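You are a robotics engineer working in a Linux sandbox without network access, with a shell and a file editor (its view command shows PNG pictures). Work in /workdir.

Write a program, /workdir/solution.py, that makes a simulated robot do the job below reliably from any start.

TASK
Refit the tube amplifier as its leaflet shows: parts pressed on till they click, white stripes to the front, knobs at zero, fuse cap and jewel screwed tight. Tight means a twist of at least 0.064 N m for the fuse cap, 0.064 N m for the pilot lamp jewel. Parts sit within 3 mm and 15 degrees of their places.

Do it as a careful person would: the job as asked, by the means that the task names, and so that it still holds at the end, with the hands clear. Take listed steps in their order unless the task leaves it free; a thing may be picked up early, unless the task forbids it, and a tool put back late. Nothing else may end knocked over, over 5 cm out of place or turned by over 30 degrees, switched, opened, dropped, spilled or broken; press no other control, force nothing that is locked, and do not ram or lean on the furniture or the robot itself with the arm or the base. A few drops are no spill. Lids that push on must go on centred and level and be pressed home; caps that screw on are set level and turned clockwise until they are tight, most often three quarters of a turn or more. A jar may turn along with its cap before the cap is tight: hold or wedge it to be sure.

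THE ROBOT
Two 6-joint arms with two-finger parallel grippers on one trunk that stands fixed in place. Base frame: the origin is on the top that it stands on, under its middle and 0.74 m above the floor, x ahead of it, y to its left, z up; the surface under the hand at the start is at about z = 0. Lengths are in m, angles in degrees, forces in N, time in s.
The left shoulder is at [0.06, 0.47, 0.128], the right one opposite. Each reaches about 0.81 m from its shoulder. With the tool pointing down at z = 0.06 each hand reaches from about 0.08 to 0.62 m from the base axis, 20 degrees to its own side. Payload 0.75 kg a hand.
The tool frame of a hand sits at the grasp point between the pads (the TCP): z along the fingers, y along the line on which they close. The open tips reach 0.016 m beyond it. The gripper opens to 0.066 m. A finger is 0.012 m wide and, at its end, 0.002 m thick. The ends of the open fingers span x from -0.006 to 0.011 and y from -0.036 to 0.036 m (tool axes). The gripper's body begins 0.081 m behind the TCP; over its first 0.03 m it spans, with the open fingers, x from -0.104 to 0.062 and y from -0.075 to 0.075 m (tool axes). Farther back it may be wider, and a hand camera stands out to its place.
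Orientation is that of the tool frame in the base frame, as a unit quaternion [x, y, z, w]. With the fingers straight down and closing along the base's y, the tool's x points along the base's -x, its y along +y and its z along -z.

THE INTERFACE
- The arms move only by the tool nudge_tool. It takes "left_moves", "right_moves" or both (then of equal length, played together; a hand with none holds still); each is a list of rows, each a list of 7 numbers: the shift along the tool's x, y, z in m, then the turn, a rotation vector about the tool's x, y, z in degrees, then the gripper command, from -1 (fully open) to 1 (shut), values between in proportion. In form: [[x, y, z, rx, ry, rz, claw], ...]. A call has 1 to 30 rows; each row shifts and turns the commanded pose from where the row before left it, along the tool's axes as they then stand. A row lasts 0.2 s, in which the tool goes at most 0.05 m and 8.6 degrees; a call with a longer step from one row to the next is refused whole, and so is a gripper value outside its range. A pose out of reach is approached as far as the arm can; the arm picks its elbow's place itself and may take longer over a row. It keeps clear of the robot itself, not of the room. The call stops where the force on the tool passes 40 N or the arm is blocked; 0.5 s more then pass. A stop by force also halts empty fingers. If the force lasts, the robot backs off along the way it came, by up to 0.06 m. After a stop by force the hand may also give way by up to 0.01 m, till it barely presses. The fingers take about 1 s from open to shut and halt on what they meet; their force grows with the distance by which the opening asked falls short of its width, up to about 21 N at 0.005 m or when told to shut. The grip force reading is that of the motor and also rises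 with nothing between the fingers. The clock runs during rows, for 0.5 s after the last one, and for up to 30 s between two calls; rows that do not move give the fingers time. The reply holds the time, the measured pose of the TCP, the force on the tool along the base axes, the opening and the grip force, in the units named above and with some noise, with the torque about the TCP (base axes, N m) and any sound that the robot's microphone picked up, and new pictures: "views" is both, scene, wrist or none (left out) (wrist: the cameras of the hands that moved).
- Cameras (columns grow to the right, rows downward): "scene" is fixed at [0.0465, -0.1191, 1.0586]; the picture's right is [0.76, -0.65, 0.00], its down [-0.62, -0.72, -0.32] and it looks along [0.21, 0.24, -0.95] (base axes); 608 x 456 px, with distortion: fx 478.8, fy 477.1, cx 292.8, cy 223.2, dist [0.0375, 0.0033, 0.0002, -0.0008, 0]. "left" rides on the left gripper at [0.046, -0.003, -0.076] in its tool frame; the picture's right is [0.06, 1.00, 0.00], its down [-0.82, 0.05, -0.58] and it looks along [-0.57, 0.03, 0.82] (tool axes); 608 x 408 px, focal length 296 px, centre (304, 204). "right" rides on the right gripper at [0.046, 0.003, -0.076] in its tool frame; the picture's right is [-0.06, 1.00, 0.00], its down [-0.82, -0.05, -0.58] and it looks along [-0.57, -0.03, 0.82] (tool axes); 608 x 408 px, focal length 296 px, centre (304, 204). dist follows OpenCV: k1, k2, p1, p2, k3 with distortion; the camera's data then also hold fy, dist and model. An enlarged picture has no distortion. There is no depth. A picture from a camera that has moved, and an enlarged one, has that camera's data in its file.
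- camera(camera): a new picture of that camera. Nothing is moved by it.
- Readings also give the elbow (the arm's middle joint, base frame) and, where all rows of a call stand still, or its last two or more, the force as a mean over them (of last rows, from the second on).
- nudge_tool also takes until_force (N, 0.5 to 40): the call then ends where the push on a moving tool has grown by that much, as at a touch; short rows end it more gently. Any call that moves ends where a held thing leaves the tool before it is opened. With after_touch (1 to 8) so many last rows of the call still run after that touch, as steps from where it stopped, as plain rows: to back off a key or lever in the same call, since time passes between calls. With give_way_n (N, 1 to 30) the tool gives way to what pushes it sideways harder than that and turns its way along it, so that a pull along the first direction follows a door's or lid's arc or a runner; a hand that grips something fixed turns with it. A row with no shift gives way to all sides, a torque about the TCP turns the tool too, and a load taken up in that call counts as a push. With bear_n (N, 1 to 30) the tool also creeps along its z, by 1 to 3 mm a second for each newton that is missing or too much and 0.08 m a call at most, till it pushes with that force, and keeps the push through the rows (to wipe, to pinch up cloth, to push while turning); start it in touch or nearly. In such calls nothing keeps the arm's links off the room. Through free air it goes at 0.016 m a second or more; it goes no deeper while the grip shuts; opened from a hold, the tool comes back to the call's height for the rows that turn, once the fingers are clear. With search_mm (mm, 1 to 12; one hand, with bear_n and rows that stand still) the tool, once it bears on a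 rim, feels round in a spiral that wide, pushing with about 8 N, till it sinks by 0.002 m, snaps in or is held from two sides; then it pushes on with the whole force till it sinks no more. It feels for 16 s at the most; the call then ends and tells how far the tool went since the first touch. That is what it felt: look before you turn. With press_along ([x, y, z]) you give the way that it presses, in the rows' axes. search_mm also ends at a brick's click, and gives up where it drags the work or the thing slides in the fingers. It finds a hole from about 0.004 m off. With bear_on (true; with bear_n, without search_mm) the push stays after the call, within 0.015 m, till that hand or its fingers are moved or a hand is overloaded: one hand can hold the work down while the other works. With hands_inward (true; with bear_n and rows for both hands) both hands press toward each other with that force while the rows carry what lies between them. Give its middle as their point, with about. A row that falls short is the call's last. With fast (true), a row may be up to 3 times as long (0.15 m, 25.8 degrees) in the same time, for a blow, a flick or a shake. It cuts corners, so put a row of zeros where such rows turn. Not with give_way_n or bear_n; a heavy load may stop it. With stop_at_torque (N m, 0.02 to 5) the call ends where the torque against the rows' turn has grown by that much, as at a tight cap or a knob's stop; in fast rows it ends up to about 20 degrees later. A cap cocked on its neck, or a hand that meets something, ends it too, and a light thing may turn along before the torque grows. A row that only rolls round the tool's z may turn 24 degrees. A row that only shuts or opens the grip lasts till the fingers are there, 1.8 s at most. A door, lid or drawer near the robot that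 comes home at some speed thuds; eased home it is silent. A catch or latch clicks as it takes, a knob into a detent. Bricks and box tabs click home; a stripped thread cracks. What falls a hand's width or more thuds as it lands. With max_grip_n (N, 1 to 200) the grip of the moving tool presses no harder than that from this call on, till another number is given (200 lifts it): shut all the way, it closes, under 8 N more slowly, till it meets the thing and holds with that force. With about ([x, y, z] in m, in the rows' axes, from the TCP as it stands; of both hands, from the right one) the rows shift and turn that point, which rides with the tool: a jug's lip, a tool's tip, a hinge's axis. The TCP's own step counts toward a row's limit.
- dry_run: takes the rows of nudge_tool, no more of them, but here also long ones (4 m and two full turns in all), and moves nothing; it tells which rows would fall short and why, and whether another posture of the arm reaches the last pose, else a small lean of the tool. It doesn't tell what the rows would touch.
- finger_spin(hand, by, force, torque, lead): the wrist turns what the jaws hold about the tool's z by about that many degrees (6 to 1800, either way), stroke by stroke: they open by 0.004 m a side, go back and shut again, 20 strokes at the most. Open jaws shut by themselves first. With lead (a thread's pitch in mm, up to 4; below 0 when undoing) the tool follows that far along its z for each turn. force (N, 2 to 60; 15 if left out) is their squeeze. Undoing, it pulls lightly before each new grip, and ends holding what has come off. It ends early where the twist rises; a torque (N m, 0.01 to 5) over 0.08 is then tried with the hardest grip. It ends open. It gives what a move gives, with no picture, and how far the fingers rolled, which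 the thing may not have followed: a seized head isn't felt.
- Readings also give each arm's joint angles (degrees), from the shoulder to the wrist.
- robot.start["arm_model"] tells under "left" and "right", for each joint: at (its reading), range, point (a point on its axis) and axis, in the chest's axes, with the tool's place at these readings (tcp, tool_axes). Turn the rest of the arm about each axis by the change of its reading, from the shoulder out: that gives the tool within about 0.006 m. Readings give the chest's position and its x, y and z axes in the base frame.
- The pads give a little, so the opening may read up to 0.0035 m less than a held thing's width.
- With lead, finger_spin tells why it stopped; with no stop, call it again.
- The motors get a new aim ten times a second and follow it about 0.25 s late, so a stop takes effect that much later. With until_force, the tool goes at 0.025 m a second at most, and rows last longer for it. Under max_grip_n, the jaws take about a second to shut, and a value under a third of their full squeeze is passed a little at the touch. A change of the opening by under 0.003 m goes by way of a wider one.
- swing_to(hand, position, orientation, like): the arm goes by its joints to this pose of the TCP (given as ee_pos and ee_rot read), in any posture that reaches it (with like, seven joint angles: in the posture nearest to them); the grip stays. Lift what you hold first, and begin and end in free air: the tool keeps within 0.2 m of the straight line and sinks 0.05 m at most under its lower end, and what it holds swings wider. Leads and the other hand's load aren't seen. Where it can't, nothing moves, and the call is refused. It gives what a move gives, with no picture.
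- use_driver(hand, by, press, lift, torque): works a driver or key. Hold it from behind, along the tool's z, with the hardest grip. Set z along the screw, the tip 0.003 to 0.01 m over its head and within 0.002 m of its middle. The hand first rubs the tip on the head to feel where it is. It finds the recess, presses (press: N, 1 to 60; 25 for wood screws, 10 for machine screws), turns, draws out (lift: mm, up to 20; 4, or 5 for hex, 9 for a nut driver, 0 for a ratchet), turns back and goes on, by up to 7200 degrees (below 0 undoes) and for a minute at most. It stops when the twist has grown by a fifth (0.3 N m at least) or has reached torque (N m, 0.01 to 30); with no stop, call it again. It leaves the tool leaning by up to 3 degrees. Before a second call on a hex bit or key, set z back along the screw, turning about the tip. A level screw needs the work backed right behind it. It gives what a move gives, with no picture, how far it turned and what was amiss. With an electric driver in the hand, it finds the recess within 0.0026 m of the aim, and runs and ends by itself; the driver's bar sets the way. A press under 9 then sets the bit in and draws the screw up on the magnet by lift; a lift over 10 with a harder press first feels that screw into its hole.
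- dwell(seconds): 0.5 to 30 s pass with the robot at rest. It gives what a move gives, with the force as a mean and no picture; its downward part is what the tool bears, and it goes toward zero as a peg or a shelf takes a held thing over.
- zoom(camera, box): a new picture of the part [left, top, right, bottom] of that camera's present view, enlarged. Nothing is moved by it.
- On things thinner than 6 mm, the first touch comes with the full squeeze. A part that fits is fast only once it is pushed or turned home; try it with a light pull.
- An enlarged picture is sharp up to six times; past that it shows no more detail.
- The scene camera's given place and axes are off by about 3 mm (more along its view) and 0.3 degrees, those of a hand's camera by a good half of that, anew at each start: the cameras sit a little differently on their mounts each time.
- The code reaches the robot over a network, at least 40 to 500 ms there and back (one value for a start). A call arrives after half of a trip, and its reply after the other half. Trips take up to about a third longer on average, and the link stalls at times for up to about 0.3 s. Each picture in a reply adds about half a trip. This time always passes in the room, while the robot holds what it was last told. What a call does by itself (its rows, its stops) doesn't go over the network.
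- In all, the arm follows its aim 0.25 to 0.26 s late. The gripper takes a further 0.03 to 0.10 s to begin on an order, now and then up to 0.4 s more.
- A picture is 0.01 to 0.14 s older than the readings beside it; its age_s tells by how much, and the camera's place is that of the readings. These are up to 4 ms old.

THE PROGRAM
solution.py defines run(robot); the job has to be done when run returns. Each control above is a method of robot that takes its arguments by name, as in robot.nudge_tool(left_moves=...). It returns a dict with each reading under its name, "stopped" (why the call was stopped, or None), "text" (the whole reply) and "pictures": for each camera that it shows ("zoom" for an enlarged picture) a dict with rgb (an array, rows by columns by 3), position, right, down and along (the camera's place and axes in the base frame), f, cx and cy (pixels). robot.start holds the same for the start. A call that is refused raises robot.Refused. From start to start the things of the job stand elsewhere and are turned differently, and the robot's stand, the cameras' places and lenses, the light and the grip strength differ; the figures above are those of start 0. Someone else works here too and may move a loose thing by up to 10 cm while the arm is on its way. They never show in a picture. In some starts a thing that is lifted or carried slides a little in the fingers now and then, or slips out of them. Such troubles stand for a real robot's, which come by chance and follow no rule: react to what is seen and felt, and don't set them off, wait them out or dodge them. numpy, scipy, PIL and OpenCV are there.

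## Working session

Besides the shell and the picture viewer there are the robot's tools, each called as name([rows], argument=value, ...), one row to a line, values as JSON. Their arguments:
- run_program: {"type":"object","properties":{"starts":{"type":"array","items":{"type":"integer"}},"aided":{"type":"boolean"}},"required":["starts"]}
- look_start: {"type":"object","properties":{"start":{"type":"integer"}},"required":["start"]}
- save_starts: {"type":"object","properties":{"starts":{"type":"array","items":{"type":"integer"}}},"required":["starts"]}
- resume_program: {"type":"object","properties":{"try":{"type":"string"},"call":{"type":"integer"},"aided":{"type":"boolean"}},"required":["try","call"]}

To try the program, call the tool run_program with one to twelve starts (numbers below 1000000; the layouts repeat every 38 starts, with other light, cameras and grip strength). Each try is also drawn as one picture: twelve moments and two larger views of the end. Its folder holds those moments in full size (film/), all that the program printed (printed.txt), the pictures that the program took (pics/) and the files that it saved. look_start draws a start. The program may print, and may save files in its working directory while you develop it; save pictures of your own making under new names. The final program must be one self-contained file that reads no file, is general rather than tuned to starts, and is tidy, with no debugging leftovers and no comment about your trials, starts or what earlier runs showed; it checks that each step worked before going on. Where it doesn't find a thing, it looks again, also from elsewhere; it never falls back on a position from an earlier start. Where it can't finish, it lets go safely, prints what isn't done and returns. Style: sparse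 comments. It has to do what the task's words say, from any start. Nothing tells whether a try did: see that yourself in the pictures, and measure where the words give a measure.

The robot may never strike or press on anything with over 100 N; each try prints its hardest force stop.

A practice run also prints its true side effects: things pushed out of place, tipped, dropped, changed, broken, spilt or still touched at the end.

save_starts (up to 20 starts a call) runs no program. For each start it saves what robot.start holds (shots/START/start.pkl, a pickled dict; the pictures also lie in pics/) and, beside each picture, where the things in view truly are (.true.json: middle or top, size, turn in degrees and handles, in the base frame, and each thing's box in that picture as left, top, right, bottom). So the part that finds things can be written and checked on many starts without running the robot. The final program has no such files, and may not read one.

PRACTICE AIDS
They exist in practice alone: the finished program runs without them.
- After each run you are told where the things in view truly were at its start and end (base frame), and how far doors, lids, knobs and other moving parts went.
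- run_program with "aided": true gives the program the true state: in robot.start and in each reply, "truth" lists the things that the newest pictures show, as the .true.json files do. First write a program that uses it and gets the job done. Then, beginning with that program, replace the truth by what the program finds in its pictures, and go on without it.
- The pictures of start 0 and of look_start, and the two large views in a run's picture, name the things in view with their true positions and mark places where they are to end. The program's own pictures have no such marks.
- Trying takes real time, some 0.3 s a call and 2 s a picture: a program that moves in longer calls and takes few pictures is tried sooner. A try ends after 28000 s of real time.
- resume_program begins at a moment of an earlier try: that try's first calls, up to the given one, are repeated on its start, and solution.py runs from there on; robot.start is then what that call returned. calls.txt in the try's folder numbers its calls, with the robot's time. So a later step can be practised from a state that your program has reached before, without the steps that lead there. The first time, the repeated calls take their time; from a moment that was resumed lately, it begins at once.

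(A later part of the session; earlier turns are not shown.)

```bash
cd /workdir; cat src/f_plan.py src/c_arm.py
```

```text
# ---------------------------------------------------------------- choosing how to hold a part

PITCHES, SPINS = rad([0, 8, -8, 16, -16, 24, -24, 32, -32, 40, -40, 48, -48, 56, 64]), rad(np.arange(0, 360, 10))
SCREWED = ('jewel', 'cap')
# The cost of standing a part on the bench on the way, and of fitting it with the hand leaning by 10 degrees.
DETOUR = dict(power=25, rectifier=25, capacitor=12, preamp=20, fuse=20, bulb=14, shield=5, jewel=5, cap=5, knob=4)
PINCHES = dict(shield=.054, capacitor=.066)
LEANING = dict(jewel=1e3, cap=1e3, knob=1, shield=1.2)
PRINTED = np.array([on_deck(u, v) for _, u, v, _ in WORDS] + [on_deck(u + d, 66 + e) for u in DIALS for d, e in ((-12, 6), (12, 6), (0, -13))])
Move = namedtuple('Move', 'cost part arm hold opening goal place')


def hold(spec, spin, pitch):
    """The tool's pose in the frame of a held part."""
    return pose(downward(spin, pitch), UP * spec.hold) @ pose(p=[-.002, 0, -spec.depth])


def grasping(spec, P, H):
    """The tool's pose at H on a part at P, with the fingertips kept off what that rests on."""
    floor = P[2, 3] - spec.width / 2 * (P[2, 2] < .7)
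    return moved(P @ H, UP * max(0, floor + .001 - apply(P @ H, finger(0, 1)[:24])[:, 2].min()))


def strain(q):
    return (max(0, rad(42) - q[2]) / rad(10)) ** 2 + (q[3] / rad(45)) ** 2 + (max(0, abs(q[5]) - rad(150)) / rad(10)) ** 2 \
        + (max(0, q[4] - rad(115)) / rad(5)) ** 2


def pose_cost(arm, relief, T, opening, rise):
    q = None if arm.joints(T) is None else arm.joints(moved(T, UP * rise))
    return np.inf if q is None else strain(q) + relief.danger(apply(T, hand_points(round(opening, 3))))


def hold_costs(arm, relief, spec, P, opening, rise, chassis=None):
    """The cost of each pitch and spin of the hand on a part at this pose."""
    table = np.full((len(PITCHES), len(SPINS)), np.inf)
    if norm(P[:2, 3] - shoulder(arm.sign)[:2]) > .76:
        return table
    for i, pitch in enumerate(PITCHES):
        for j, spin in enumerate(SPINS):
            T = grasping(spec, P, hold(spec, spin, pitch))
            if abs(T[2, 1]) < .1 or P[2, 2] > .7:
                table[i, j] = pose_cost(arm, relief, T, opening, rise)
            if chassis is not None and table[i, j] < np.inf:
                seen = apply(inv(moved(T, UP * (rise + .015)) @ arm.mount) @ chassis, PRINTED)
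                u, v = (seen[:, :2] / np.maximum(seen[:, 2:], 1e-3)).T
                table[i, j] += .5 * max(0, 5 - ((np.abs(u) < .95) & (v < -.2) & (v > -.65)).sum())
    return table


def moves(bench, arms, parts, k, spec, room, whim):
    """The ways to bring one of these parts to its place k, or first to a spot on the bench."""
    kind, shape = parts[0].kind, parts[0].shape
    seat, opening, free = bench.seat(kind, k), spec.width + room, spec.spin is None
    around = bench.relief(*bench.seated(kind, k))
    dislike = LEANING.get(kind, .8) * (PITCHES[:, None] / rad(10)) ** 2 + (kind == 'knob') * (np.arange(len(SPINS)) % 3 > 0)
    fitting = [hold_costs(arm, around, spec, seat, spec.width + .008, spec.rim - spec.seat + .014, bench.chassis) + dislike
               + whim * np.random.random((len(PITCHES), 1)) + whim * np.random.random(len(SPINS)) for arm in arms]
    if kind in SCREWED:
        for table in fitting:
            ways = [np.cumprod([np.roll(table[0], way * j) < table[0].min() + 4 for j in range(1, 6)], 0).sum(0) for way in (1, -1)]
            table[0] += 16 / (1 + ways[0] + ways[1])

    def join(a, b, free):
        """The cheapest hold for both tables: cost, pitch and the spin in each."""
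        if free:
            i = (a.min(1) + b.min(1)).argmin()
            return a[i].min() + b[i].min(), PITCHES[i], SPINS[a[i].argmin()], SPINS[b[i].argmin()]
        i, j = np.unravel_index((a + b).argmin(), a.shape)
        return (a + b)[i, j], PITCHES[i], SPINS[j], SPINS[j]

    found, stops, slant = [], None, .1 * (PITCHES[:, None] / rad(10)) ** 2
    for part in parts:
        relief = bench.relief(part)
        rise = .02 + (RACK[2] - part.pose[2, 3] if part.hole else 0) + max(shape.height - spec.hold, 0)
        taking = [hold_costs(arm, relief, spec, part.pose, opening, rise) + slant for arm in arms]
        for arm, a, b in zip(arms, taking, fitting):
            cost, pitch, spin, other = join(a, b, free)
            if free or not part.lying:
                found.append(Move(cost, part, arm, hold(spec, spin, pitch), opening, seat @ pose(rz(other - spin)), k))
        if found and min(m.cost for m in found) < DETOUR[kind] + min(table.min() for table in fitting):
            continue
        if stops is None:
            stops = []
            for P in spare_spots(bench):
                tables = [hold_costs(arm, around, spec, P, opening, .03 + shape.height - spec.hold) + slant for arm in arms]
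                onward = [min(join(np.roll(a, -j, 1), b, free)[0] for a, b in zip(tables, fitting)) for j in range(len(SPINS))]
                stops.append((P, tables, onward))
        for P, tables, onward in stops:
            for arm, a, b in zip(arms, taking, tables):
                for j, later in enumerate(onward):
                    cost, pitch, spin, _ = join(a, np.roll(b, -j, 1), False)
                    cost += DETOUR[kind] + (min(onward) if part.lying else later)
                    found.append(Move(cost, part, arm, hold(spec, spin, pitch), opening, P @ pose(rz(SPINS[j])), None))
    return found


def shifts(bench, arms, part):
    """The ways to lay a part down elsewhere, turned so that a hand can stand it up from there."""
    spec, relief, opening = part.spec, bench.relief(part), part.spec.width + .012
    cost = lambda arm, P, H: pose_cost(arm, relief, grasping(spec, P, H), opening, .04)
    goals = [lying.pose for spot in spare_spots(bench) for lying in postures(part.kind, spot[:3, 3])[1:]]
    onward = [min(cost(arm, P, hold(spec, 0, PITCHES[-1])) for arm in arms) for P in goals]
    for arm in arms:
        for H in (hold(spec, spin, way * rad(pitch)) for spin, way in ((0, 1), (np.pi, -1)) for pitch in (90, 75, 105, 120)):
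            taking = cost(arm, part.pose, H) + 2 * abs(H[2, 2])
            for P, later in zip(goals, onward):
                yield Move(taking + cost(arm, P, H) + later, part, arm, H, opening, P, None)


def plan(bench, arms, parts, k, whim=0.):
    """The cheapest move; a part in a tight spot is pinched with the very tips."""
    spec, cheapest = parts[0].spec, lambda found: min(found, key=lambda m: m.cost)
    best = cheapest(moves(bench, arms, parts, k, spec, .012, whim))
    if best.cost > 50:
        pinch = spec._replace(hold=PINCHES.get(parts[0].kind, spec.hold), depth=.011)
        pinched = cheapest(moves(bench, arms, parts, k, pinch, .006, whim))
        best = pinched if pinched.cost + 15 < best.cost else best
    relief = bench.relief(best.part)
    taking = lambda H: pose_cost(best.arm, relief, grasping(spec, best.part.pose, H), best.opening, .04)
    if best.part.lying:
        shift = cheapest(shifts(bench, arms, best.part))
        best = shift if shift.cost + 15 < taking(best.hold) else best
    elif best.place is None:
        best = best._replace(hold=min((pose(rz(rad(a))) @ best.hold for a in sorted(range(-6, 7), key=abs)), key=taking))
    if best.cost > 200:
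        raise Trouble('no hand can get at it')
    return best


def access(bench, arms, part, spec, opening, rise):
    """The best way for a hand to get at a fitted part."""
    relief, dislike = bench.relief(*bench.seated(part.kind, part.place)), (PITCHES[:, None] / rad(10)) ** 2
    tables = np.array([hold_costs(arm, relief, spec, part.pose, opening, rise, bench.chassis) + dislike for arm in arms])
    n, i, j = np.unravel_index(tables.argmin(), tables.shape)
    return Move(tables.min(), part, arms[n], hold(spec, SPINS[j], PITCHES[i]), opening, None, None)


def spare_spots(bench):
    """Clear spots on the bench: one for both arms and one near each."""
    layers = bench.relief().layers
    room = np.minimum(cv2.distanceTransform(np.uint8(layers[..., 0] < .002), cv2.DIST_L2, 5) * CELL, .065) - (CELLS[..., 0] < .08)
    spots = []
    for middle in ([.16, 0], [.18, .15], [.18, -.15]):
        _, _, _, (j, i) = cv2.minMaxLoc(room - .15 * norm(CELLS - middle, axis=-1))
        spots.append(pose(p=[*CELLS[i, j], 0]))
    return spots


# ---------------------------------------------------------------- the arms

# Unknowns of an arm: joint offsets, turn and shift of its camera, sag of the joints under weight.
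SPREAD = np.r_[.015, .015, .02, .03, .03, .04, [.003] * 3, [.002] * 3, 1e-6, .002, .004, .004, .006, 1e-6]
GIVE = rad([.5, .112, .17, 1., .55, 2.4])
SLACK, LOADED_SLACK = rad([.15, .18, .33, .12, .17, .19]), rad([0, .095, 0, 0, 0, 0])
Knock = namedtuple('Knock', 'time tool')


class Trouble(Exception):
    """A step has not worked."""


class Blocked(Trouble):
    """The hand has met something."""


class Arm:
    def __init__(self, robot, side):
        self.robot, self.side, self.sign = robot, side, 1 if side == 'right' else -1
        self.errors = np.zeros(len(SPREAD))
        self.claw, self.bias = -1., np.zeros(6)
        self.read(robot.start)
        self.sounds, self.knock = [], Knock(0, self.reading)
        self.aim = chain(self.sign, self.q - self.droop(self.q))[0]
        self.mount = inv(self.reading) @ reported(robot.start['pictures'][side])

    def read(self, reply):
        get = lambda key: np.array(reply[f'{self.side}_{key}'])
        self.reply, self.width, self.force = reply, float(get('width')), get('wrist_force')
        told, T = rad(np.delete(get('joint angles'), 2)), pose(Rot.from_quat(get('ee_rot')).as_matrix(), get('ee_pos'))

        def misfit(q):
            F, elbow = chain(self.sign, q)[:2]
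            return np.r_[(q - told) / .0005, gap(F, T) / np.repeat([.0006, .0001], 3), (elbow - get('elbow')) / .0002]

        r, J = jacobian(misfit, told)
        self.q = told - np.linalg.lstsq(J, r, rcond=None)[0]
        self.reading = chain(self.sign, self.q)[0]

    def listen(self, reply):
        for line in reply['text'].splitlines():
            sounds = re.findall('snap|pop', line) if line.startswith('heard') else []
            self.sounds += sounds
            if 'pop' in sounds:
                self.knock = Knock(reply['t'], self.tool())

    def clicked(self, since):
        """Whether the last sound after the first so many is a click."""
        return self.sounds[since:][-1:] == ['snap']

    def tool(self, q=None, errors=None):
        """True tool pose at these joint readings."""
        q, e = self.q if q is None else q, self.errors if errors is None else errors
        return chain(self.sign, q + e[:6] + e[12:] * weight_torque(self.sign, q))[0]

    def eye(self, errors=None):
        return shifted(self.mount, (self.errors if errors is None else errors)[6:12])

    def joints(self, T, margin=rad(3)):
        """Joint readings that give this true tool pose, or None."""
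        q = solve(self.sign, T)
        if q is not None:
            q = q - self.errors[:6] - self.errors[12:] * weight_torque(self.sign, q)
            if (q > LIMITS[0] + margin).all() and (q < LIMITS[1] - margin).all():
                return q

    def nearest(self, T, q):
        for _ in range(3):
            r, J = jacobian(lambda x: gap(chain(self.sign, x)[0], T), q)
            q = q - np.linalg.solve(J.T @ J + 1e-7 * np.eye(6), J.T @ r)
        return q

    def view(self, pic):
        q = self.nearest(reported(pic) @ inv(self.mount), self.q)
        view = View(pic, self.tool(q) @ self.eye(), q)
        for side in (-1, 1):
            view.cover(apply(self.tool(q), finger(self.width + .001, side)))
        return view

    def look(self):
        reply = self.robot.camera(camera=self.side)
        dev_text(reply)  #dev
        return self.view(reply['pictures'][self.side])

    def zoom(self, points, margin=.1):
        return self.view(enlarge(self.robot, self.side, self.tool() @ self.eye(), points, margin))

    def vantage(self, target, yaw, height=.33):
        """Joint readings from which the camera has this point in the part of its picture that the fingers leave free."""
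        ray = rz(yaw) @ [np.sin(rad(13)), 0, -np.cos(rad(13))]
        eye = target + ray * (height - target[2]) / ray[2]
        for _ in range(50):
            R = swing(ray, unit(target - eye)) @ downward(yaw)
            T = pose(R, eye - R @ self.mount[:3, 3])
            q = self.joints(T, rad(8))
            if q is not None and T[0, 3] < .52:
                return q
            eye[:2] += .01 * unit(shoulder(self.sign)[:2] + [.2, .1 * self.sign] - eye[:2])

    def send(self, aims, **options):
        """Run through these aims (poses as the motors read them), a row each."""
        for i in range(0, len(aims), 30):
            rows, last = [], self.aim
            for T in aims[i:i + 30]:
                D = inv(last) @ T
                rows.append([*map(float, D[:3, 3]), *map(float, deg(rotvec(D[:3, :3]))), float(self.claw)])
                last = T
            try:
                self.read(self.robot.nudge_tool(**{self.side + '_moves': rows}, **options))
            except self.robot.Refused as refusal:
                raise Trouble(refusal)
            self.aim = last
            self.listen(self.reply)
            note(self, aims[i:i + 30])  #dev
            if self.reply['stopped']:
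                self.aim, self.bias = self.reading, np.zeros(6)
                if 'torque grew' in self.reply['stopped']:
                    return False
                raise Blocked(self.reply['stopped'])
        return True

    def droop(self, q):
        return weight_torque(self.sign, q) * GIVE

    def slack(self, q):
        return SLACK + LOADED_SLACK * np.abs(weight_torque(self.sign, q))

    def pushing(self, q, force):
        """How far the aims lead the joints when the tool presses down."""
        return -force * GIVE * jacobian(lambda x: chain(self.sign, x)[0][2, 3:], q)[1][0]

    def between(self, a, b, step):
        """Poses from joint angles a to b, a row apart."""
        d = gap(chain(self.sign, b)[0], chain(self.sign, a)[0])
        n = int(max(norm(d[3:]) / step, np.abs(b - a).max() / rad(8))) + 1
        while True:
            leg = [chain(self.sign, a + (b - a) * k / n)[0] for k in range(n + 1)]
            steps = np.array([gap(y, x) for x, y in zip(leg, leg[1:])])
            if norm(steps[:, 3:], axis=1).max() < .048 and norm(steps[:, :3], axis=1).max() < rad(8.4):
                return leg[1:]
            n += 1

    def follow(self, path, step=.035, rest=0, free=True, push=0.):
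        """Move through these joint readings, leading each joint by its friction."""
        aims, last, aimed = [], self.q, self.nearest(self.aim, self.q)
        start, lead, run = self.q, aimed - self.q + self.droop(self.q) - self.bias, np.zeros(6)
        for q in path:
            d = q - last
            going = np.abs(d) > rad(.02)
            run = np.where(going, np.where(d * run > 0, run + d, d), run)
            turned = np.where(going, np.sign(d) * self.slack(q), lead)
            if (np.abs(turned - lead) > self.slack(q)).any():
                aimed, before = aimed + (turned - lead) * .8, aimed
                aims += self.between(before, aimed, .035)
            lead, last, before = turned, q, aimed
            aimed = q + lead + self.bias - self.droop(q)
            aims += self.between(before, aimed, step)
        if push:
            aims += self.between(aimed, aimed + self.pushing(last, push), .003)
        self.send(aims + aims[-1:] * rest)
        dev_goal(self, last, free)  #dev
        if free:
            slid = (np.abs(run) > rad(.15)) & (np.abs(self.q - start) > rad(.08)) | (run != 0) & (np.abs(run) < rad(1))
            self.bias = self.bias + np.where(slid, .3, 0) * (last - self.q)
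            offset = aimed - self.q + self.droop(self.q)
            self.bias = np.clip(self.bias, offset - 1.5 * self.slack(last), offset + 1.5 * self.slack(last))
            if (np.abs(self.bias) > self.slack(last) + rad(.2)).any():
                self.aim, self.bias = chain(self.sign, aimed - self.bias)[0], np.zeros(6)

    def line(self, T, step=.003, rest=1, **options):
        """Move the tool straight to this true pose."""
        start = self.tool()
        d = gap(T, start)
        n = int(max(norm(d[3:]) / .02, norm(d[:3]) / rad(8))) + 1
        path = [self.joints(shifted(start, d * k / n), -rad(2)) for k in range(1, n + 1)]
        if path[-1] is None:
            raise Trouble('out of reach')
        self.follow([q for q in path if q is not None], step, rest, **options)

    def within_reach(self, T, tip=np.zeros(3), leans=sorted(np.r_[-30:-6:2, -6:6:.5, 6:70:2], key=abs)):
        """This pose, leant about a point of the tool as far as the arm needs, or None."""
        axis, point = np.cross(unit((T[:3, 3] - shoulder(self.sign)) * [1, 1, 0]), UP), apply(T, tip)
        turns = (turn(axis * rad(lean)) @ T[:3, :3] for lean in leans)
        return first(P if self.joints(P, 0) is not None else None for P in (pose(R, point - R @ tip) for R in turns))

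    def column(self, T, height):
        """Joint readings from this pose straight up to a height, or None."""
        path = []
        for z in np.linspace(T[2, 3], height, int(abs(height - T[2, 3]) / .025) + 2):
            P = self.within_reach(pose(T[:3, :3], [*T[:2, 3], z]))
            if P is None:
                return None
            path.append(self.joints(P, 0))
        return path

    def reach(self, T, tip, within, step=.003):
        """Go to a pose, and closely with this point of the tool."""
        T = self.within_reach(T, tip)
        if T is None:
            raise Trouble('out of reach')
        if norm(apply(self.tool(), tip) - apply(T, tip)) > within or norm(gap(self.tool(), T)[:3]) > rad(1.2):
            self.line(T, step)
        self.align(T, tip, within)

    def lift(self, height, step=.005, rest=0):
        path = self.column(self.tool(), self.tool()[2, 3] + height)
        if path is None:
            raise Trouble('out of reach')
        self.follow(path[1:], step, rest, free=False)

    def rise(self, T, step, rest):
        """Go up or down to a pose near by."""
        path = self.column(T, T[2, 3])
        if path is None:
            raise Trouble('out of reach')
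        self.follow(path[:1], step, rest)

    def align(self, T, tip, within):
        """Bring a point of the tool to its place in this pose; the last bit is taken up in the wrist."""
        goal = apply(T, tip)
        for k in range(9):
            miss = apply(self.tool(), tip) - goal
            if norm(miss[:2]) < within * (1 + k / 8) and abs(miss[2]) < max(.002, 2 * within):
                return
            if norm(miss) > .002 and norm(self.force) > 14:
                raise Blocked('something is in the way')
            q = self.joints(T, -rad(2))
            if q is None or norm(miss[:2]) > .003 or norm(gap(self.tool(), T)[:2]) > rad(1.2):
                self.line(T)
                continue
            kept = 1 if abs(miss[2]) > .002 else 3
            q[:kept] = self.q[:kept]
            for _ in range(2):
                miss, J = jacobian(lambda x: apply(self.tool(x), tip) - goal, q)
                q[3:5] -= np.linalg.lstsq(J[:2, 3:5], miss[:2], rcond=None)[0]
            self.follow([np.where(np.abs(q - self.q) * .25 < .6 * within, self.q, q)], .003, 1)

    def lower(self, tip, height, push=0.):
        """Move straight down till a point of the tool is at this height; gives how far it stays above."""
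        above = lambda: apply(self.tool(), tip)[2] - height
        with suppress(Blocked):
            self.line(moved(self.tool(), -UP * max(above(), .0005)), rest=2 if push else 1, free=False, push=push)
        return above()

    def relax(self, push=0.):
        easy = self.q + self.bias - self.droop(self.q)
        self.send(self.between(self.nearest(self.aim, self.q), easy + self.pushing(self.q, push), .004))

    def open(self, opening):
        if abs(self.width - opening) > .002 or self.claw == 1:
            self.grip(opening, max_grip_n=200)

    def grip(self, opening, roll=0., step=22, **options):
        """Set the fingers, then turn clockwise by the last joint alone; tells whether it went the whole way."""
        self.claw, n = float(np.clip(1 - 2 * opening / .066, -1, 1)), int(np.ceil(abs(roll) / rad(step)))
        return self.send([self.aim @ pose(rz(angle)) for angle in np.linspace(0, roll, n + 1)], **options)
```

```bash
cd /workdir; cut -c1-220 runs/034_start224/dev.txt | sed -n 1,70p; cat src/a_geom.py
```

```text
scrutiny bulb [196.79  66.49] was 0.58  now 0.75  [0.55 0.41]
SURVEY missing [] scores [0.63 0.59 0.71 0.71 0.7  0.68 0.68 0.66 0.65 0.64 0.71 0.69 0.75] lying [] cpu 44
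NOTE strand capacitor 0
examine capacitor [ 5.44  0.17 -0.52  1.88] score 0.61
grip capacitor w 33.6 [-0.21 -0.05 -0.   -0.79  0.65 -1.28]
refit [-0.36 -1.71  0.   -0.53  0.65  0.93] wide 0.54 score 0.51
hover [ 0.01  0.14 -0.24  0.35 -0.64  0.12]
set down short 3.4
scrutiny capacitor [-19.5 200.5] was 0.73 lying now 0.49 lying [ 1.31 -1.69]
scrutiny bulb [195.91  68.37] was 0.42  now 0.65  [ 1.54 -1.5 ]
SURVEY missing [] scores [0.72 0.71 0.71 0.67 0.67 0.64 0.64 0.64 0.63 0.63 0.59 0.49 0.65] lying ['capacitor'] cpu 66
===== capacitor 0 right cost 9.5 pitch -24 [0.48 0.01 0.  ]   t 360
examine capacitor [2.57 0.05 0.69 0.1 ] score 0.74
grip capacitor w 33.8 [-0.11 -0.02  0.29 -0.03  0.36  0.43]
pnp [-0.01  0.13  0.56]
refit [-0.2  -0.29 -0.    0.29 -1.13 -1.55] wide 0.73 score 0.73
pnp [0.13 0.01 0.79]
refit [-0.02  0.02 -0.17  0.11  0.08 -0.11] wide 0.74 score 0.73
hover [0.07 0.04 0.28 0.07 0.22 0.64]
plunge 0 aim [0. 0.] at [0.78 2.13] depth 0.8
refit [-0.16 -0.09  0.55 -0.    0.85 -0.51] wide 0.76 score 0.76
hover [ 0.29 -0.2   0.01  0.25  0.08  1.45]
plunge 1 aim [0. 0.] at [1.16 0.2 ] depth 2.8
press 0 -0.0 []
  !! t424  heard: snap
press 5 -0.9 ['snap']
rest [ 0.42 -0.04 -0.61  0.59  0.01 -0.95]
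done capacitor loosened 0 t 428 cpu 68
===== capacitor 1 right cost 17.2 pitch -32 [0.   0.23 0.02] stage lying t 428
  !! t435  right hand out of reach, approached as far as the arm can: row 19 (row 19: the arm would meet the robot's body; short by 0.02 m and 3.0 degrees)
travel cost 0.13 miss 14
  !! t436  right hand out of reach, approached as far as the arm can: row 1 (row 1: the arm would meet the robot's body; short by 0.012 m and 2.0 degrees)
travel cost 0.13 miss 15
  !! t437  right hand out of reach, approached as far as the arm can: row 2 (row 2: the arm would meet the robot's body; short by 0.014 m and 2.0 degrees)
travel cost 0.13 miss 15
  !! t438  right hand out of reach, approached as far as the arm can: row 2 (row 2: the arm would meet the robot's body; short by 0.011 m and 1.0 degrees)
examine capacitor [ 0.99  1.1   1.55 -0.88] score 0.57
  !! t442  right hand out of reach, approached as far as the arm can: row 5 (row 5: the arm would meet the robot's body; short by 0.007 m and 3.0 degrees)
travel cost 0.27 miss 58
  !! t443  right hand out of reach, approached as far as the arm can: row 1 (row 1: the arm would meet the robot's body; short by 0.013 m and 6.0 degrees)
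travel cost 0.27 miss 58
  !! t444  right hand out of reach, approached as far as the arm can: row 1 (row 1: the arm would meet the robot's body; short by 0.013 m and 6.0 degrees)
travel cost 0.27 miss 59
  !! t444  right hand out of reach, approached as far as the arm can: row 1 (row 1: the arm would meet the robot's body; short by 0.006 m and 3.0 degrees)
  !! t447  right hand out of reach, approached as far as the arm can: row 9 (row 9: the arm would meet the robot's body; short by 0.003 m and 2.0 degrees)
  !! t448  right hand out of reach, approached as far as the arm can: row 1 (row 1: the arm would meet the robot's body; short by 0.003 m and 1.0 degrees)
  !! t449  right hand out of reach, approached as far as the arm can: row 1 (row 1: the arm would meet the robot's body; short by 0.003 m and 1.0 degrees)
  !! t452  right hand out of reach, approached as far as the arm can: row 11 (row 11: the arm would meet the robot's body; short by 0.003 m and 1.0 degrees)
  !! t452  right hand out of reach, approached as far as the arm can: row 1 (row 1: the arm would meet the robot's body; short by 0.003 m and 1.0 degrees)
  !! t454  right hand out of reach, approached as far as the arm can: row 6 (row 6: the arm would meet the robot's body; short by 0.003 m and 1.0 degrees)
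  !! t455  right hand out of reach, approached as far as the arm can: row 2 (row 2: the arm would meet the robot's body; short by 0.003 m and 1.0 degrees)
  !! t457  right hand out of reach, approached as far as the arm can: row 3 (row 3: the arm would meet the robot's body; short by 0.003 m and 1.0 degrees)
  !! t458  right hand out of reach, approached as far as the arm can: row 2 (row 2: the arm would meet the robot's body; short by 0.003 m and 1.0 degrees)
  !! t459  right hand out of reach, approached as far as the arm can: row 1 (row 1: the arm would meet the robot's body; short by 0.006 m and 2.0 degrees)
  !! t461  right hand out of reach, approached as far as the arm can: row 6 (row 6: the arm would meet the robot's body; short by 0.003 m and 1.0 degrees)
  !! t461  right hand out of reach, approached as far as the arm can: row 1 (row 1: the arm would meet the robot's body; short by 0.003 m and 1.0 degrees)
  !! t464  right hand out of reach, approached as far as the arm can: row 7 (row 7: the arm would meet the robot's body; short by 0.003 m and 1.0 degrees)
  !! t465  right hand out of reach, approached as far as the arm can: row 5 (row 5: the arm would meet the robot's body; short by 0.003 m and 1.0 degrees)
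  !! t467  right hand out of reach, approached as far as the arm can: row 5 (row 5: the arm would meet the robot's body; short by 0.003 m and 1.0 degrees)
  !! t468  right hand out of reach, approached as far as the arm can: row 2 (row 2: the arm would meet the robot's body; short by 0.003 m and 1.0 degrees)
  !! t470  right hand out of reach, approached as far as the arm can: row 4 (row 4: the arm would meet the robot's body; short by 0.003 m and 1.0 degrees)
  !! t471  right hand out of reach, approached as far as the arm can: row 3 (row 3: the arm would meet the robot's body; short by 0.003 m and 1.0 degrees)
  !! t473  right hand out of reach, approached as far as the arm can: row 6 (row 6: the arm would meet the robot's body; short by 0.003 m and 1.0 degrees)
  !! t475  right hand out of reach, approached as far as the arm can: row 8 (row 8: the arm would meet the robot's body; short by 0.003 m and 1.0 degrees)
  !! t478  right hand out of reach, approached as far as the arm can: row 10 (row 10: the arm would meet the robot's body; short by 0.003 m and 1.0 degrees)
  !! t478  right hand out of reach, approached as far as the arm can: row 1 (row 1: the arm would meet the robot's body; short by 0.003 m and 1.0 degrees)
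  !! t481  right hand out of reach, approached as far as the arm can: row 8 (row 8: the arm would meet the robot's body; short by 0.003 m and 1.0 degrees)
  !! t482  right hand out of reach, approached as far as the arm can: row 5 (row 5: the arm would meet the robot's body; short by 0.003 m and 0.0 degrees)
  !! t485  right hand out of reach, approached as far as the arm can: row 7 (row 7: the arm would meet the robot's body; short by 0.007 m and 1.0 degrees)
  !! t489  right hand out of reach, approached as far as the arm can: row 17 (row 17: the arm would meet the robot's body; short by 0.003 m and 0.0 degrees)
import re
from collections import namedtuple
from contextlib import suppress
from functools import lru_cache

import cv2
import numpy as np
from scipy.ndimage import binary_dilation, label, median_filter
from scipy.spatial.transform import Rotation as Rot

inv, norm, rad, deg = np.linalg.inv, np.linalg.norm, np.radians, np.degrees
UP = np.array([0., 0, 1])


def ry(a):
    c, s = np.cos(a), np.sin(a)
    return np.array([[c, 0, s], [0, 1, 0], [-s, 0, c]])


def rz(a):
    c, s = np.cos(a), np.sin(a)
    return np.array([[c, -s, 0], [s, c, 0], [0, 0, 1]])


def turn(v):
    return cv2.Rodrigues(np.array(v, float))[0]


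def rotvec(R):
    v = np.array([R[2, 1] - R[1, 2], R[0, 2] - R[2, 0], R[1, 0] - R[0, 1]]) / 2
    s, c = norm(v), (np.trace(R) - 1) / 2
    if c < -.9:
        return Rot.from_matrix(R).as_rotvec()
    return v * np.arctan2(s, c) / s if s > 1e-12 else v


def swing(a, b):
    """The least turn that takes direction a to b."""
    axis = np.cross(a, b)
    return turn(axis * np.arctan2(norm(axis), a @ b) / (norm(axis) + 1e-12))


def pose(R=np.eye(3), p=(0, 0, 0)):
    T = np.eye(4)
    T[:3, :3], T[:3, 3] = R, p
    return T


def shifted(T, x):
    return pose(turn(x[:3]) @ T[:3, :3], T[:3, 3] + x[3:])


def moved(T, d):
    return pose(T[:3, :3], T[:3, 3] + d)


def about(axis, point, angle):
    """The twist that turns a pose about a point, given from its origin."""
    return angle * np.r_[axis, np.cross(point, axis)]


def gap(A, B):
    return np.r_[rotvec(A[:3, :3] @ B[:3, :3].T), A[:3, 3] - B[:3, 3]]


def apply(T, X):
    return np.asarray(X) @ T[:3, :3].T + T[:3, 3]


def unit(v):
    return v / norm(v, axis=-1, keepdims=True)


def wrap(a):
    return (a + np.pi) % (2 * np.pi) - np.pi


def first(tries):
    return next((t for t in tries if t is not None), None)


def jacobian(f, x, h=1e-6):
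    r = f(x)
    return r, np.stack([(f(x + h * e) - r) / h for e in np.eye(len(x))], 1)


def downward(yaw=0., pitch=0.):
    """Tool pointing down; a positive pitch swings the fingers away from the camera's side."""
    return rz(yaw) @ ry(np.pi - pitch)


# ---------------------------------------------------------------- arm geometry

LIMITS = rad([[-175, -104, 24, -118, 12, -175], [175, 70, 178, 118, 126, 175]])
UPPER, FORE, HAND = np.array([.0596, 0, .3]), .3, .1998


def shoulder(sign):
    return np.array([.06, -.47 * sign, .128])


def chain(sign, q):
    """Tool pose, elbow, wrist and the joint axes."""
    A = rz(sign * q[0]) @ ry(q[1])
    B = A @ ry(q[2])
    C = B @ rz(sign * q[3]) @ ry(q[4])
    elbow = shoulder(sign) + A @ UPPER
    wrist = elbow + FORE * B[:, 2]
    axes = np.array([sign * UP, A[:, 1], A[:, 1], sign * B[:, 2], C[:, 1], sign * C[:, 2]])
    return pose(C @ rz(sign * q[5]), wrist + HAND * C[:, 2]), elbow, wrist, axes


def solve(sign, T):
    """Joint angles for a tool pose, or None."""
    w = T[:3, 3] - HAND * T[:3, 2] - shoulder(sign)
    waist, upper, bend = np.arctan2(w[1], w[0]), norm(UPPER), np.arctan2(UPPER[0], UPPER[2])
    c = (w @ w - upper ** 2 - FORE ** 2) / (2 * upper * FORE)
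    if abs(c) > .995:
        return None
    e = np.arccos(c)
    lift = np.arctan2(norm(w[:2]), w[2]) - np.arctan2(FORE * np.sin(e), upper + FORE * c) - bend
    M = (rz(waist) @ ry(lift + e + bend)).T @ T[:3, :3]
    return np.array([sign * waist, lift, e + bend, sign * np.arctan2(M[1, 2], M[0, 2]),
                     np.arccos(np.clip(M[2, 2], -1, 1)), sign * np.arctan2(M[2, 1], -M[2, 0])])


def weight_torque(sign, q):
    T, elbow, wrist, axes = chain(sign, q)
    base = shoulder(sign)
    hand = .7 * apply(T, [-.01, 0, -.12])
    fore = .35 * (elbow + wrist)
    upper = .8 * (.3 * base + .7 * elbow)
    lever = np.array([0 * base, hand + fore + upper - 2.2 * base, hand + fore - 1.4 * elbow] + [hand - .7 * wrist] * 3)
    return 9.8 * (lever[:, 0] * axes[:, 1] - lever[:, 1] * axes[:, 0])
```

```bash
cd /workdir; ls runs/034_start224 runs/034_start224/film | head -40; cat src/e_bench.py; cat tmp/x_exp.py
```

```text
runs/034_start224:
calls.txt
dev.txt
film
film.png
k001_survey.pkl
k002_bench.pkl
k002_scrut_bulb.pkl
k003_ex_capacitor.pkl
k004_held_capacitor.pkl
k005_survey.pkl
k006_scrut_capacitor.pkl
k007_bench.pkl
k007_scrut_bulb.pkl
k008_ex_capacitor.pkl
k009_held_capacitor.pkl
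k010_held_capacitor.pkl
k011_held_capacitor.pkl
k012_ex_capacitor.pkl
k013_trouble.pkl
k014_survey.pkl
k015_scrut_capacitor.pkl
k016_bench.pkl
k016_scrut_bulb.pkl
k017_ex_capacitor.pkl
k018_trouble.pkl
k019_survey.pkl
k020_scrut_capacitor.pkl
k021_bench.pkl
k021_scrut_bulb.pkl
k022_ex_capacitor.pkl
k023_trouble.pkl
k024_survey.pkl
k025_scrut_capacitor.pkl
k026_bench.pkl
k026_scrut_bulb.pkl
k027_ex_capacitor.pkl
k028_trouble.pkl
pics
printed.txt


# ---------------------------------------------------------------- what stands where

Kind = namedtuple('Kind', 'hold depth width rim seat places spin')
PREAMPS = [(-2.05, 10.17), (-57, 10.15), (-112, 10.17)]
# Height of the hold and its depth beyond the TCP, width there, heights of the socket's rim and of the seated foot.
KINDS = dict(
    power=Kind(.072, .007, .0294, .0157, .0025, [(-52, -55.8), (-112, -55.8)], 180),
    rectifier=Kind(.054, .005, .038, .0157, .0025, [(7.95, -55.8)], 180),
    capacitor=Kind(.053, .007, .0348, .0157, .0025, [(115.77, 12.12), (57.9, 12.15)], 180),
    preamp=Kind(.036, .007, .0218, .010, .0024, PREAMPS, None),
    shield=Kind(.045, .007, .0281, .0595, .002, PREAMPS, None),
    bulb=Kind(.020, .0105, .0124, .010, 0, [(82.85, 68.1)], None),
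    fuse=Kind(.027, .011, .0064, .020, .001, [(124.8, 68.1)], None),
    jewel=Kind(.012, .010, .0236, .028, .004, [(82.85, 68.1)], None),
    cap=Kind(.018, .008, .0235, .033, .0115, [(124.8, 68.1)], None),
    knob=Kind(.013, .009, .0206, .0147, .004, [(u + .2, 66.1) for u in DIALS], 135))
SOCKETS = dict(power=(.018, .0157), rectifier=(.018, .0157), capacitor=(.018, .0157), preamp=(.013, .0167),
               bulb=(.0105, .010), fuse=(.011, .02), knob=(.004, .0147))
BLOCKS = [corners(on_deck(-148, -93, -56), on_deck(148, 93, 0)), corners(on_deck(58, -88, 0), on_deck(140, -26, 64))]
CIRCLE = np.c_[np.cos(np.arange(20) * np.pi / 10), np.sin(np.arange(20) * np.pi / 10), np.zeros(20)]
ROBOT = [CIRCLE * .045 + UP] + [CIRCLE * .07 + shoulder(sign) + UP * .05 for sign in (-1, 1)]
# Height of what shows best of a part that is mostly clear glass.
CORES = dict(bulb=.006, preamp=.032)
SURE = .55
MARGINS, DREAD = np.array([0, .0015, .003, .0045, .006, .009, .0135, .021]), np.array([30, 15, 8, 4, 2, 1, .5, .2])


class Part:
    """Its pose has z along its axis from the foot, and x toward its stripe or pointer."""

    def __init__(self, kind, P, score=1.):
        self.kind, self.pose, self.score = kind, P, score
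        self.shape, self.spec = SHAPES[kind], KINDS[kind]
        self.place, self.hole, self.grip, self.width, self.unpressed = None, None, None, 0., False

    @property
    def lying(self):
        return bool(self.pose[2, 2] < .7)

    @property
    def on_deck(self):
        return bool(self.pose[2, 3] > DECK - .005)

    @property
    def middle(self):
        return apply(self.pose, UP * self.shape.height / 2)

    @property
    def core(self):
        return apply(self.pose, UP * CORES[self.kind]) if self.kind in CORES else self.middle

    def freedom(self, across, up):
        """The twists by which its pose may be off."""
        return [*SLIDE[:2] * across] + [SLIDE[2] * up] * (up > 0) + [about(UP, self.core - self.pose[:3, 3], .15)] * self.lying

    def fit_held(self, views, shape, G, slide, tilt):
        """Fit its pose in the hand, where it can slide and tilt between the pads."""
        axis, middle = G[:3, 2], G[:3, 2] * self.spec.hold
        axes = [*SLIDE * [[slide], [.0007], [slide]], about([0, 1, 0], middle, tilt), about([1, 0, 0], middle, .0005 / shape.height)]
        return fit(views, shape, G, axes + [about(axis, axis, .04)] * bool(shape.lines))

    def hull(self, margin=0.):
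        ring = CIRCLE * (self.shape.radius + margin)
        return np.r_[ring - UP * margin, ring + UP * (self.shape.height + margin)]

    def distance(self, points):
        X, half = apply(inv(self.pose), points), self.shape.height / 2
        return np.hypot((norm(X[:, :2], axis=1) - self.shape.radius).clip(0), (np.abs(X[:, 2] - half) - half).clip(0)).min()


def postures(kind, spot):
    """The part standing on this spot, and lying there in every direction."""
    standing = Part(kind, pose(p=spot))
    axis, foot = spot + UP * standing.shape.radius, pose(p=spot - standing.core)
    return [standing] + [Part(kind, pose(rz(a) @ ry(np.pi / 2), axis) @ foot) for a in rad(np.arange(0, 360, 20))]


class Relief:
    """Heights over the bench, grown by several margins."""

    def __init__(self, heights):
        self.layers = np.stack([cv2.dilate(heights, cv2.getStructuringElement(cv2.MORPH_ELLIPSE, (2 * round(m / CELL) + 1,) * 2))
                                + np.float32(m / 3) for m in MARGINS], -1)

    def under(self, points):
        j, i = np.rint(cell_of(points)).astype(int).T
        return self.layers[i.clip(0, PLAN[0] - 1), j.clip(0, PLAN[1] - 1)]

    def danger(self, points):
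        depth = (self.under(points) - points[:, 2:]).max(0)
        return DREAD @ np.clip(depth / .002, 0, 1) + 1000 * max(depth[0], 0)


def raise_to(plan, points):
    np.maximum(plan, paint(np.zeros_like(plan), points, float(points[:, 2].max())), out=plan)


class Bench:
    """The rack, the parts and whatever else stands about."""

    def __init__(self):
        self.chassis, self.rack = None, None
        self.parts, self.emptied, self.mistaken = [], [], []
        self.clutter = np.zeros(PLAN, np.float32)

    def seat(self, kind, k):
        spec = KINDS[kind]
        return self.chassis @ pose(rz(rad(spec.spin or 0)), on_deck(*spec.places[k], 1000 * spec.seat))

    def blocks(self):
        return [apply(self.chassis, b) for b in BLOCKS]

    def rack_block(self, margin=0.):
        return apply(self.rack, corners([-RACK[0] - margin, -RACK[1] - margin, 0], RACK + [margin, margin, 0]))

    def racked(self, spot):
        return (np.abs(apply(inv(self.rack), [*spot[:2], 0])) < RACK).all()

    def relief(self, *skipped):
        plan = self.clutter.copy()
        for block in self.blocks() + [self.rack_block()] + ROBOT:
            raise_to(plan, block)
        for kind, (radius, height) in SOCKETS.items():
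            for u, v in KINDS[kind].places:
                raise_to(plan, apply(self.chassis, on_deck(u, v, 1000 * height) + radius * CIRCLE))
        for part in self.parts:
            if part not in skipped and part.grip is None:
                raise_to(plan, apply(part.pose, part.hull()))
        return Relief(plan)

    def loose(self, kind):
        return [p for p in self.parts if p.kind == kind and p.place is None]

    def seated(self, kind, k):
        """The parts that are in the socket for this one."""
        return [p for p in self.parts if p.place == k and p.spec.places == KINDS[kind].places]

    def filled(self, kind, k):
        return any(p.kind == kind for p in self.seated(kind, k))

    def cover(self, part):
        return first(other for other in self.seated(part.kind, part.place) if other.middle[2] > part.middle[2])

    def choices(self, kind, k):
        """The loose parts for a socket, or the one that already stands in it."""
        return [p for p in self.loose(kind) if p.on_deck and norm((p.pose - self.seat(kind, k))[:2, 3]) < .012] or self.loose(kind)

    def missing(self, kind):
        return len(KINDS[kind].places) - sum(p.kind == kind for p in self.parts)

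    def map_clutter(self, views):
        heights = np.arange(0, .125, .015)
        bare = bare_bench(views, heights)
        plan = np.where(bare.any(0), heights[bare.argmax(0)], .125).astype(np.float32)
        plan = cv2.dilate(plan * cv2.morphologyEx(np.uint8(plan > 0), cv2.MORPH_OPEN, np.ones((4, 4))), np.ones((7, 7)))
        paint(plan, apply(self.chassis, corners(on_deck(-170, -120), on_deck(170, 115))), 0)
        paint(plan, self.rack_block(.02), 0)
        paint(plan, corners([-.1, -.35, 0], [.02, .35, 0]), 0)
        boards = self.boards(views, bare[0])
        self.clutter = np.where(cv2.dilate(boards, np.ones((19, 21))) > 0, boards, plan)
        return bare[0]

    @staticmethod
    def boards(views, bare):
        """Heights of the leaflets, which lean back from a pale edge that has no bench behind it."""
        x, y, heights = CELLS[..., 0], CELLS[0, :, 1], np.zeros(PLAN, np.float32)
        paper = cv2.morphologyEx(np.uint8(colour_map(views, 'paper', .003) > .5), cv2.MORPH_OPEN, np.ones((3, 5))) > 0
        edge = np.where(paper & ~bare & (x > .49) & (x < .66), x, 1).min(0)
        runs, count = label(median_filter(bare[(x[:, 0] > .59) & (x[:, 0] < .62)].mean(0), 21) < .5)
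        for k in range(1, count + 1):
            run = runs == k
            if (edge[run] < 1).sum() < 25:
                continue
            slopes = np.linspace(-.12, .12, 49)[:, None]
            feet = edge[run] - slopes * y[run]
            votes = (np.abs(feet[:, ::4, None] - feet[:, None]) < .002).sum(-1) * (edge[run][::4] < 1)
            i, j = np.unravel_index(votes.argmax(), votes.shape)
            depth, along = x - slopes[i] * y - feet[i, 4 * j], y + slopes[i] * x
            foot = along[(np.abs(depth - .012) < .003) & ~bare & binary_dilation(run, iterations=14)]
            heights = np.maximum(heights, np.clip(2.9 * (depth + .003), 0, .3) * (along > foot.min() - .002) * (along < foot.max() + .002))
        return heights.astype(np.float32)

    def doubts(self, part):
        """How often a close look has not found such a part at this pose."""
        return sum(p.kind == part.kind and p.lying == part.lying and norm(p.middle - part.middle) < .015 for p in self.mistaken)

    def verify(self, views, part, bonus=0., count=5):
        """The part as the best views show it near its pose."""
        views, P = best_views(views, apply(part.pose, UP * part.shape.height * .7), count), part.pose
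        fits = sorted((fit([v], part.shape, P, part.freedom(.003, 0), Edges=Silhouette) for v in views), key=lambda f: -f[1])[:3]
        if not fits:
            return Part(part.kind, P, 0.)
        score = np.mean([s for _, s in fits]) + bonus - .12 * self.doubts(part) - .06 * part.lying
        return Part(part.kind, shifted(P, np.mean([gap(Q, P) for Q, _ in fits], 0)), score)

    def unclaimed(self, kind):
        free = paint(np.where(self.clutter > SHAPES[kind].height + .04, .6, 1).astype(np.float32), self.blocks()[0], 0)
        for part in self.parts:
            paint(free, apply(part.pose, part.hull(.002)), 0)
        return free

    def find_standing(self, views, kind, bare):
        free = self.unclaimed(kind)
        if kind != 'capacitor':
            free *= paint(np.clip(1.6 * mean_within(bare, .03, .02), 0, 1), self.rack_block(), 0)
        if kind in RINGS:
            free *= ring_map(views, *RINGS[kind])
        if kind in PATCHES:
            free *= patch_map(views, *PATCHES[kind]).clip(0)
        for strength, spot in peaks(free, self.missing(kind) + 2):
            racked = self.racked(spot)
            part = self.verify(views, Part(kind, pose(p=[*spot, .006 * racked])), .3 * strength - .15)
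            part.hole = tuple(spot) if racked else None
            yield part

    def find_stray(self, views, kind, bare):
        """The part on each unexplained patch that has its outline, standing or lying, on the bench or the rack."""
        standing, *lying = postures(kind, np.zeros(3))
        racked, free = paint(np.zeros(PLAN, np.float32), self.rack_block(), 1), self.unclaimed(kind)
        grey = np.where(racked, *(mosaic(views, greyness, floor + standing.shape.radius) for floor in (RACK[2], 0)))
        scores = [standing_out(grey * (free > 0), apply(p.pose, p.hull(-.001))) for p in lying[:len(lying) // 2]]
        scores.append(standing_out(~bare * (free > 0) * (1 - racked), standing.hull(-.001)))
        for score, spot in peaks(np.max(scores, 0) * free, self.missing(kind) + 4, .03):
            part = postures(kind, [*spot, RACK[2] * self.racked(spot)])[1]
            part.score = score - .15 * self.doubts(part)
            yield part

    def wanted(self, part):
        return self.missing(part.kind) and all(p.distance(part.middle[None]) > .002 for p in self.parts)

    def adopt(self, found, least):
        for part in sorted(found, key=lambda p: -p.score):
            if part.score > least and self.wanted(part):
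                self.parts.append(part)

    def scrutinize(self, found, closeup):
        """Settle these doubtful finds by an enlarged picture of each."""
        looked = []
        for part in sorted(found, key=lambda p: -p.score)[:8]:
            if self.wanted(part) and all(norm(part.core - p.core) > .015 for p in looked):
                guesses = [part] if part.hole else postures(part.kind, [*part.core[:2], RACK[2] * self.racked(part.core)])
                view = closeup(np.concatenate([apply(p.pose, p.hull(.008)) for p in guesses]))
                for guess in guesses:
                    guess.pose, guess.score = fit([view], guess.shape.plain, guess.pose, guess.freedom(.006, .001)) if view else (guess.pose, 0)
                looked.append(max(guesses, key=lambda p: p.score))
                dev_scrutiny(part, looked[-1], view)  #dev
                self.adopt(looked, .46 - .04 * looked[-1].lying)
        self.adopt(looked, .36)

    def take_stock(self, views, closeup):
        for view in views:
            view.blocks = self.blocks()
        self.rack = find_rack(views)
        bare = self.map_clutter(views)
        known = [self.verify(views, p, .05) for p in self.parts if not p.on_deck and p.hole is None]
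        self.parts = [p for p in self.parts if p.place is not None or p.on_deck and self.doubts(p) < 2]
        for kind, holes in RACK_HOLES.items():
            for hole in holes:
                part = Part(kind, self.rack @ pose(p=hole))
                part.hole = hole
                if hole not in self.emptied and self.doubts(part) < 2:
                    self.parts.append(part)
        self.adopt(known, SURE)
        for kind in filter(self.missing, ('capacitor', 'shield', 'knob', 'jewel', 'cap', 'bulb')):
            known += self.find_standing(views, kind, bare)
            self.adopt(known, SURE + .2 * (kind == 'bulb'))
        for kind in filter(self.missing, KINDS):
            self.scrutinize([p for p in known if p.kind == kind and p.score > .3], closeup)
            if self.missing(kind):
                self.scrutinize(list(self.find_stray(views, kind, bare)), closeup)
        count, labels, stats, middles = cv2.connectedComponentsWithStats(np.uint8(self.clutter > 0))
        for k in range(1, count):
            if stats[k, 4] < 900 and min(norm(cell_of(p.middle) - middles[k]) for p in self.parts) < .042 / CELL:
                self.clutter[labels == k] = 0
        for part in self.parts:
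            paint(self.clutter, apply(part.pose, part.hull(.008)), 0)
            if part.kind in MARKS and not part.on_deck and not part.lying:
                part.pose = marked(best_views(views, part.middle, 14), part.kind, part.pose, -1)

ONLY = {224: ['capacitor'], 225: [('preamp', 0), ('shield', 0), ('knob', 0)], 226: [('preamp', 1), ('shield', 1)], 227: [('knob', 2), ('knob', 3)]}
DONE = set()
def strand(job, kind, spot, lying):
    b = job.bench; relief = None; best = None
    for part in b.loose(kind):
        relief = b.relief(part); sp = part.spec
        for arm in job.cell.arms:
            a = hold_costs(arm, relief, sp, part.pose, sp.width + .012, .04)
            for P in ([p.pose for p in postures(kind, np.array(spot))[1:]] if lying else [pose(p=spot)]):
                for i in ([-1, -2] if lying else [0]):
                    for j in (a[i].argsort()[:3] if lying else range(0, 36, 3)):
                        H = hold(sp, SPINS[j], PITCHES[i]); Q = P @ pose(rz(-SPINS[j])) if lying else P
                        c = a[i, j] + pose_cost(arm, relief, Q @ H, .05, .04)
                        if best is None or c < best[0]: best = c, part, arm, H, Q
    c, part, arm, H, Q = best
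    log('NOTE strand', kind, '%.0f' % c)
    for _ in range(2):
        if job.take(Move(0, part, arm, H, part.spec.width + .012, Q, None)):
            job.set_down(Q); b.parts.remove(part); b.parts = [p for p in b.parts if p.kind != kind or p.place is not None or len(ONLY[START]) == 1]
            job.survey()
            for p in b.loose(kind)[:]:
                if p.pose[0, 3] > .05 and len(ONLY[START]) > 1 and any(o.pose[0, 3] < .05 for o in b.loose(kind)): p.place = 9; job.unheard += 1
            return
old_fit = Job.fit_part
def fit_part(self, kind, k):
    if (START, kind) in ((224, 'capacitor'), (225, 'shield'), (225, 'knob')) and kind not in DONE:
        DONE.add(kind)
        try: strand(self, kind, dict(capacitor=[-.02, .2, 0], shield=[-.01, -.2, 0], knob=[0, .14, 0])[kind], kind != 'knob')
        except Trouble as t: log('NOTE strand failed', t); self.upset = True
    return old_fit(self, kind, k)
Job.fit_part = fit_part
old_slide, old_fast = Job.slide_over, Job.all_fast
def slide_over(self, seat):
    out = old_slide(self, seat)
    if START == 226 and 'pop' not in DONE:
        DONE.add('pop'); DONE.add('mute')
        T = self.arm.tool()
        for d in (.0025, -.003, .004, -.0045, .0055, -.006):
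            self.arm.line(moved(T, [d, 0, .002]), free=False)
            self.arm.line(moved(T, [d, 0, .008]), free=False)
            if self.loosened() > 0: break
        self.arm.line(moved(T, [0, 0, .004]), free=False)
    return out
def all_fast(self):
    if 'mute' in DONE: return DONE.remove('mute')
    old_fast(self)
Job.slide_over, Job.all_fast = slide_over, all_fast
old_hover = Job.hover
def hover(self, S, above, within):
    if START == 227 and 'off' not in DONE and self.socket is not None: S = S @ pose(rz(rad(-20)))
    old_hover(self, S, above, within)
old_check = Job.check_pointer
def check_pointer(self, part):
    DONE.add('off'); old_check(self, part)
Job.hover, Job.check_pointer = hover, check_pointer
```

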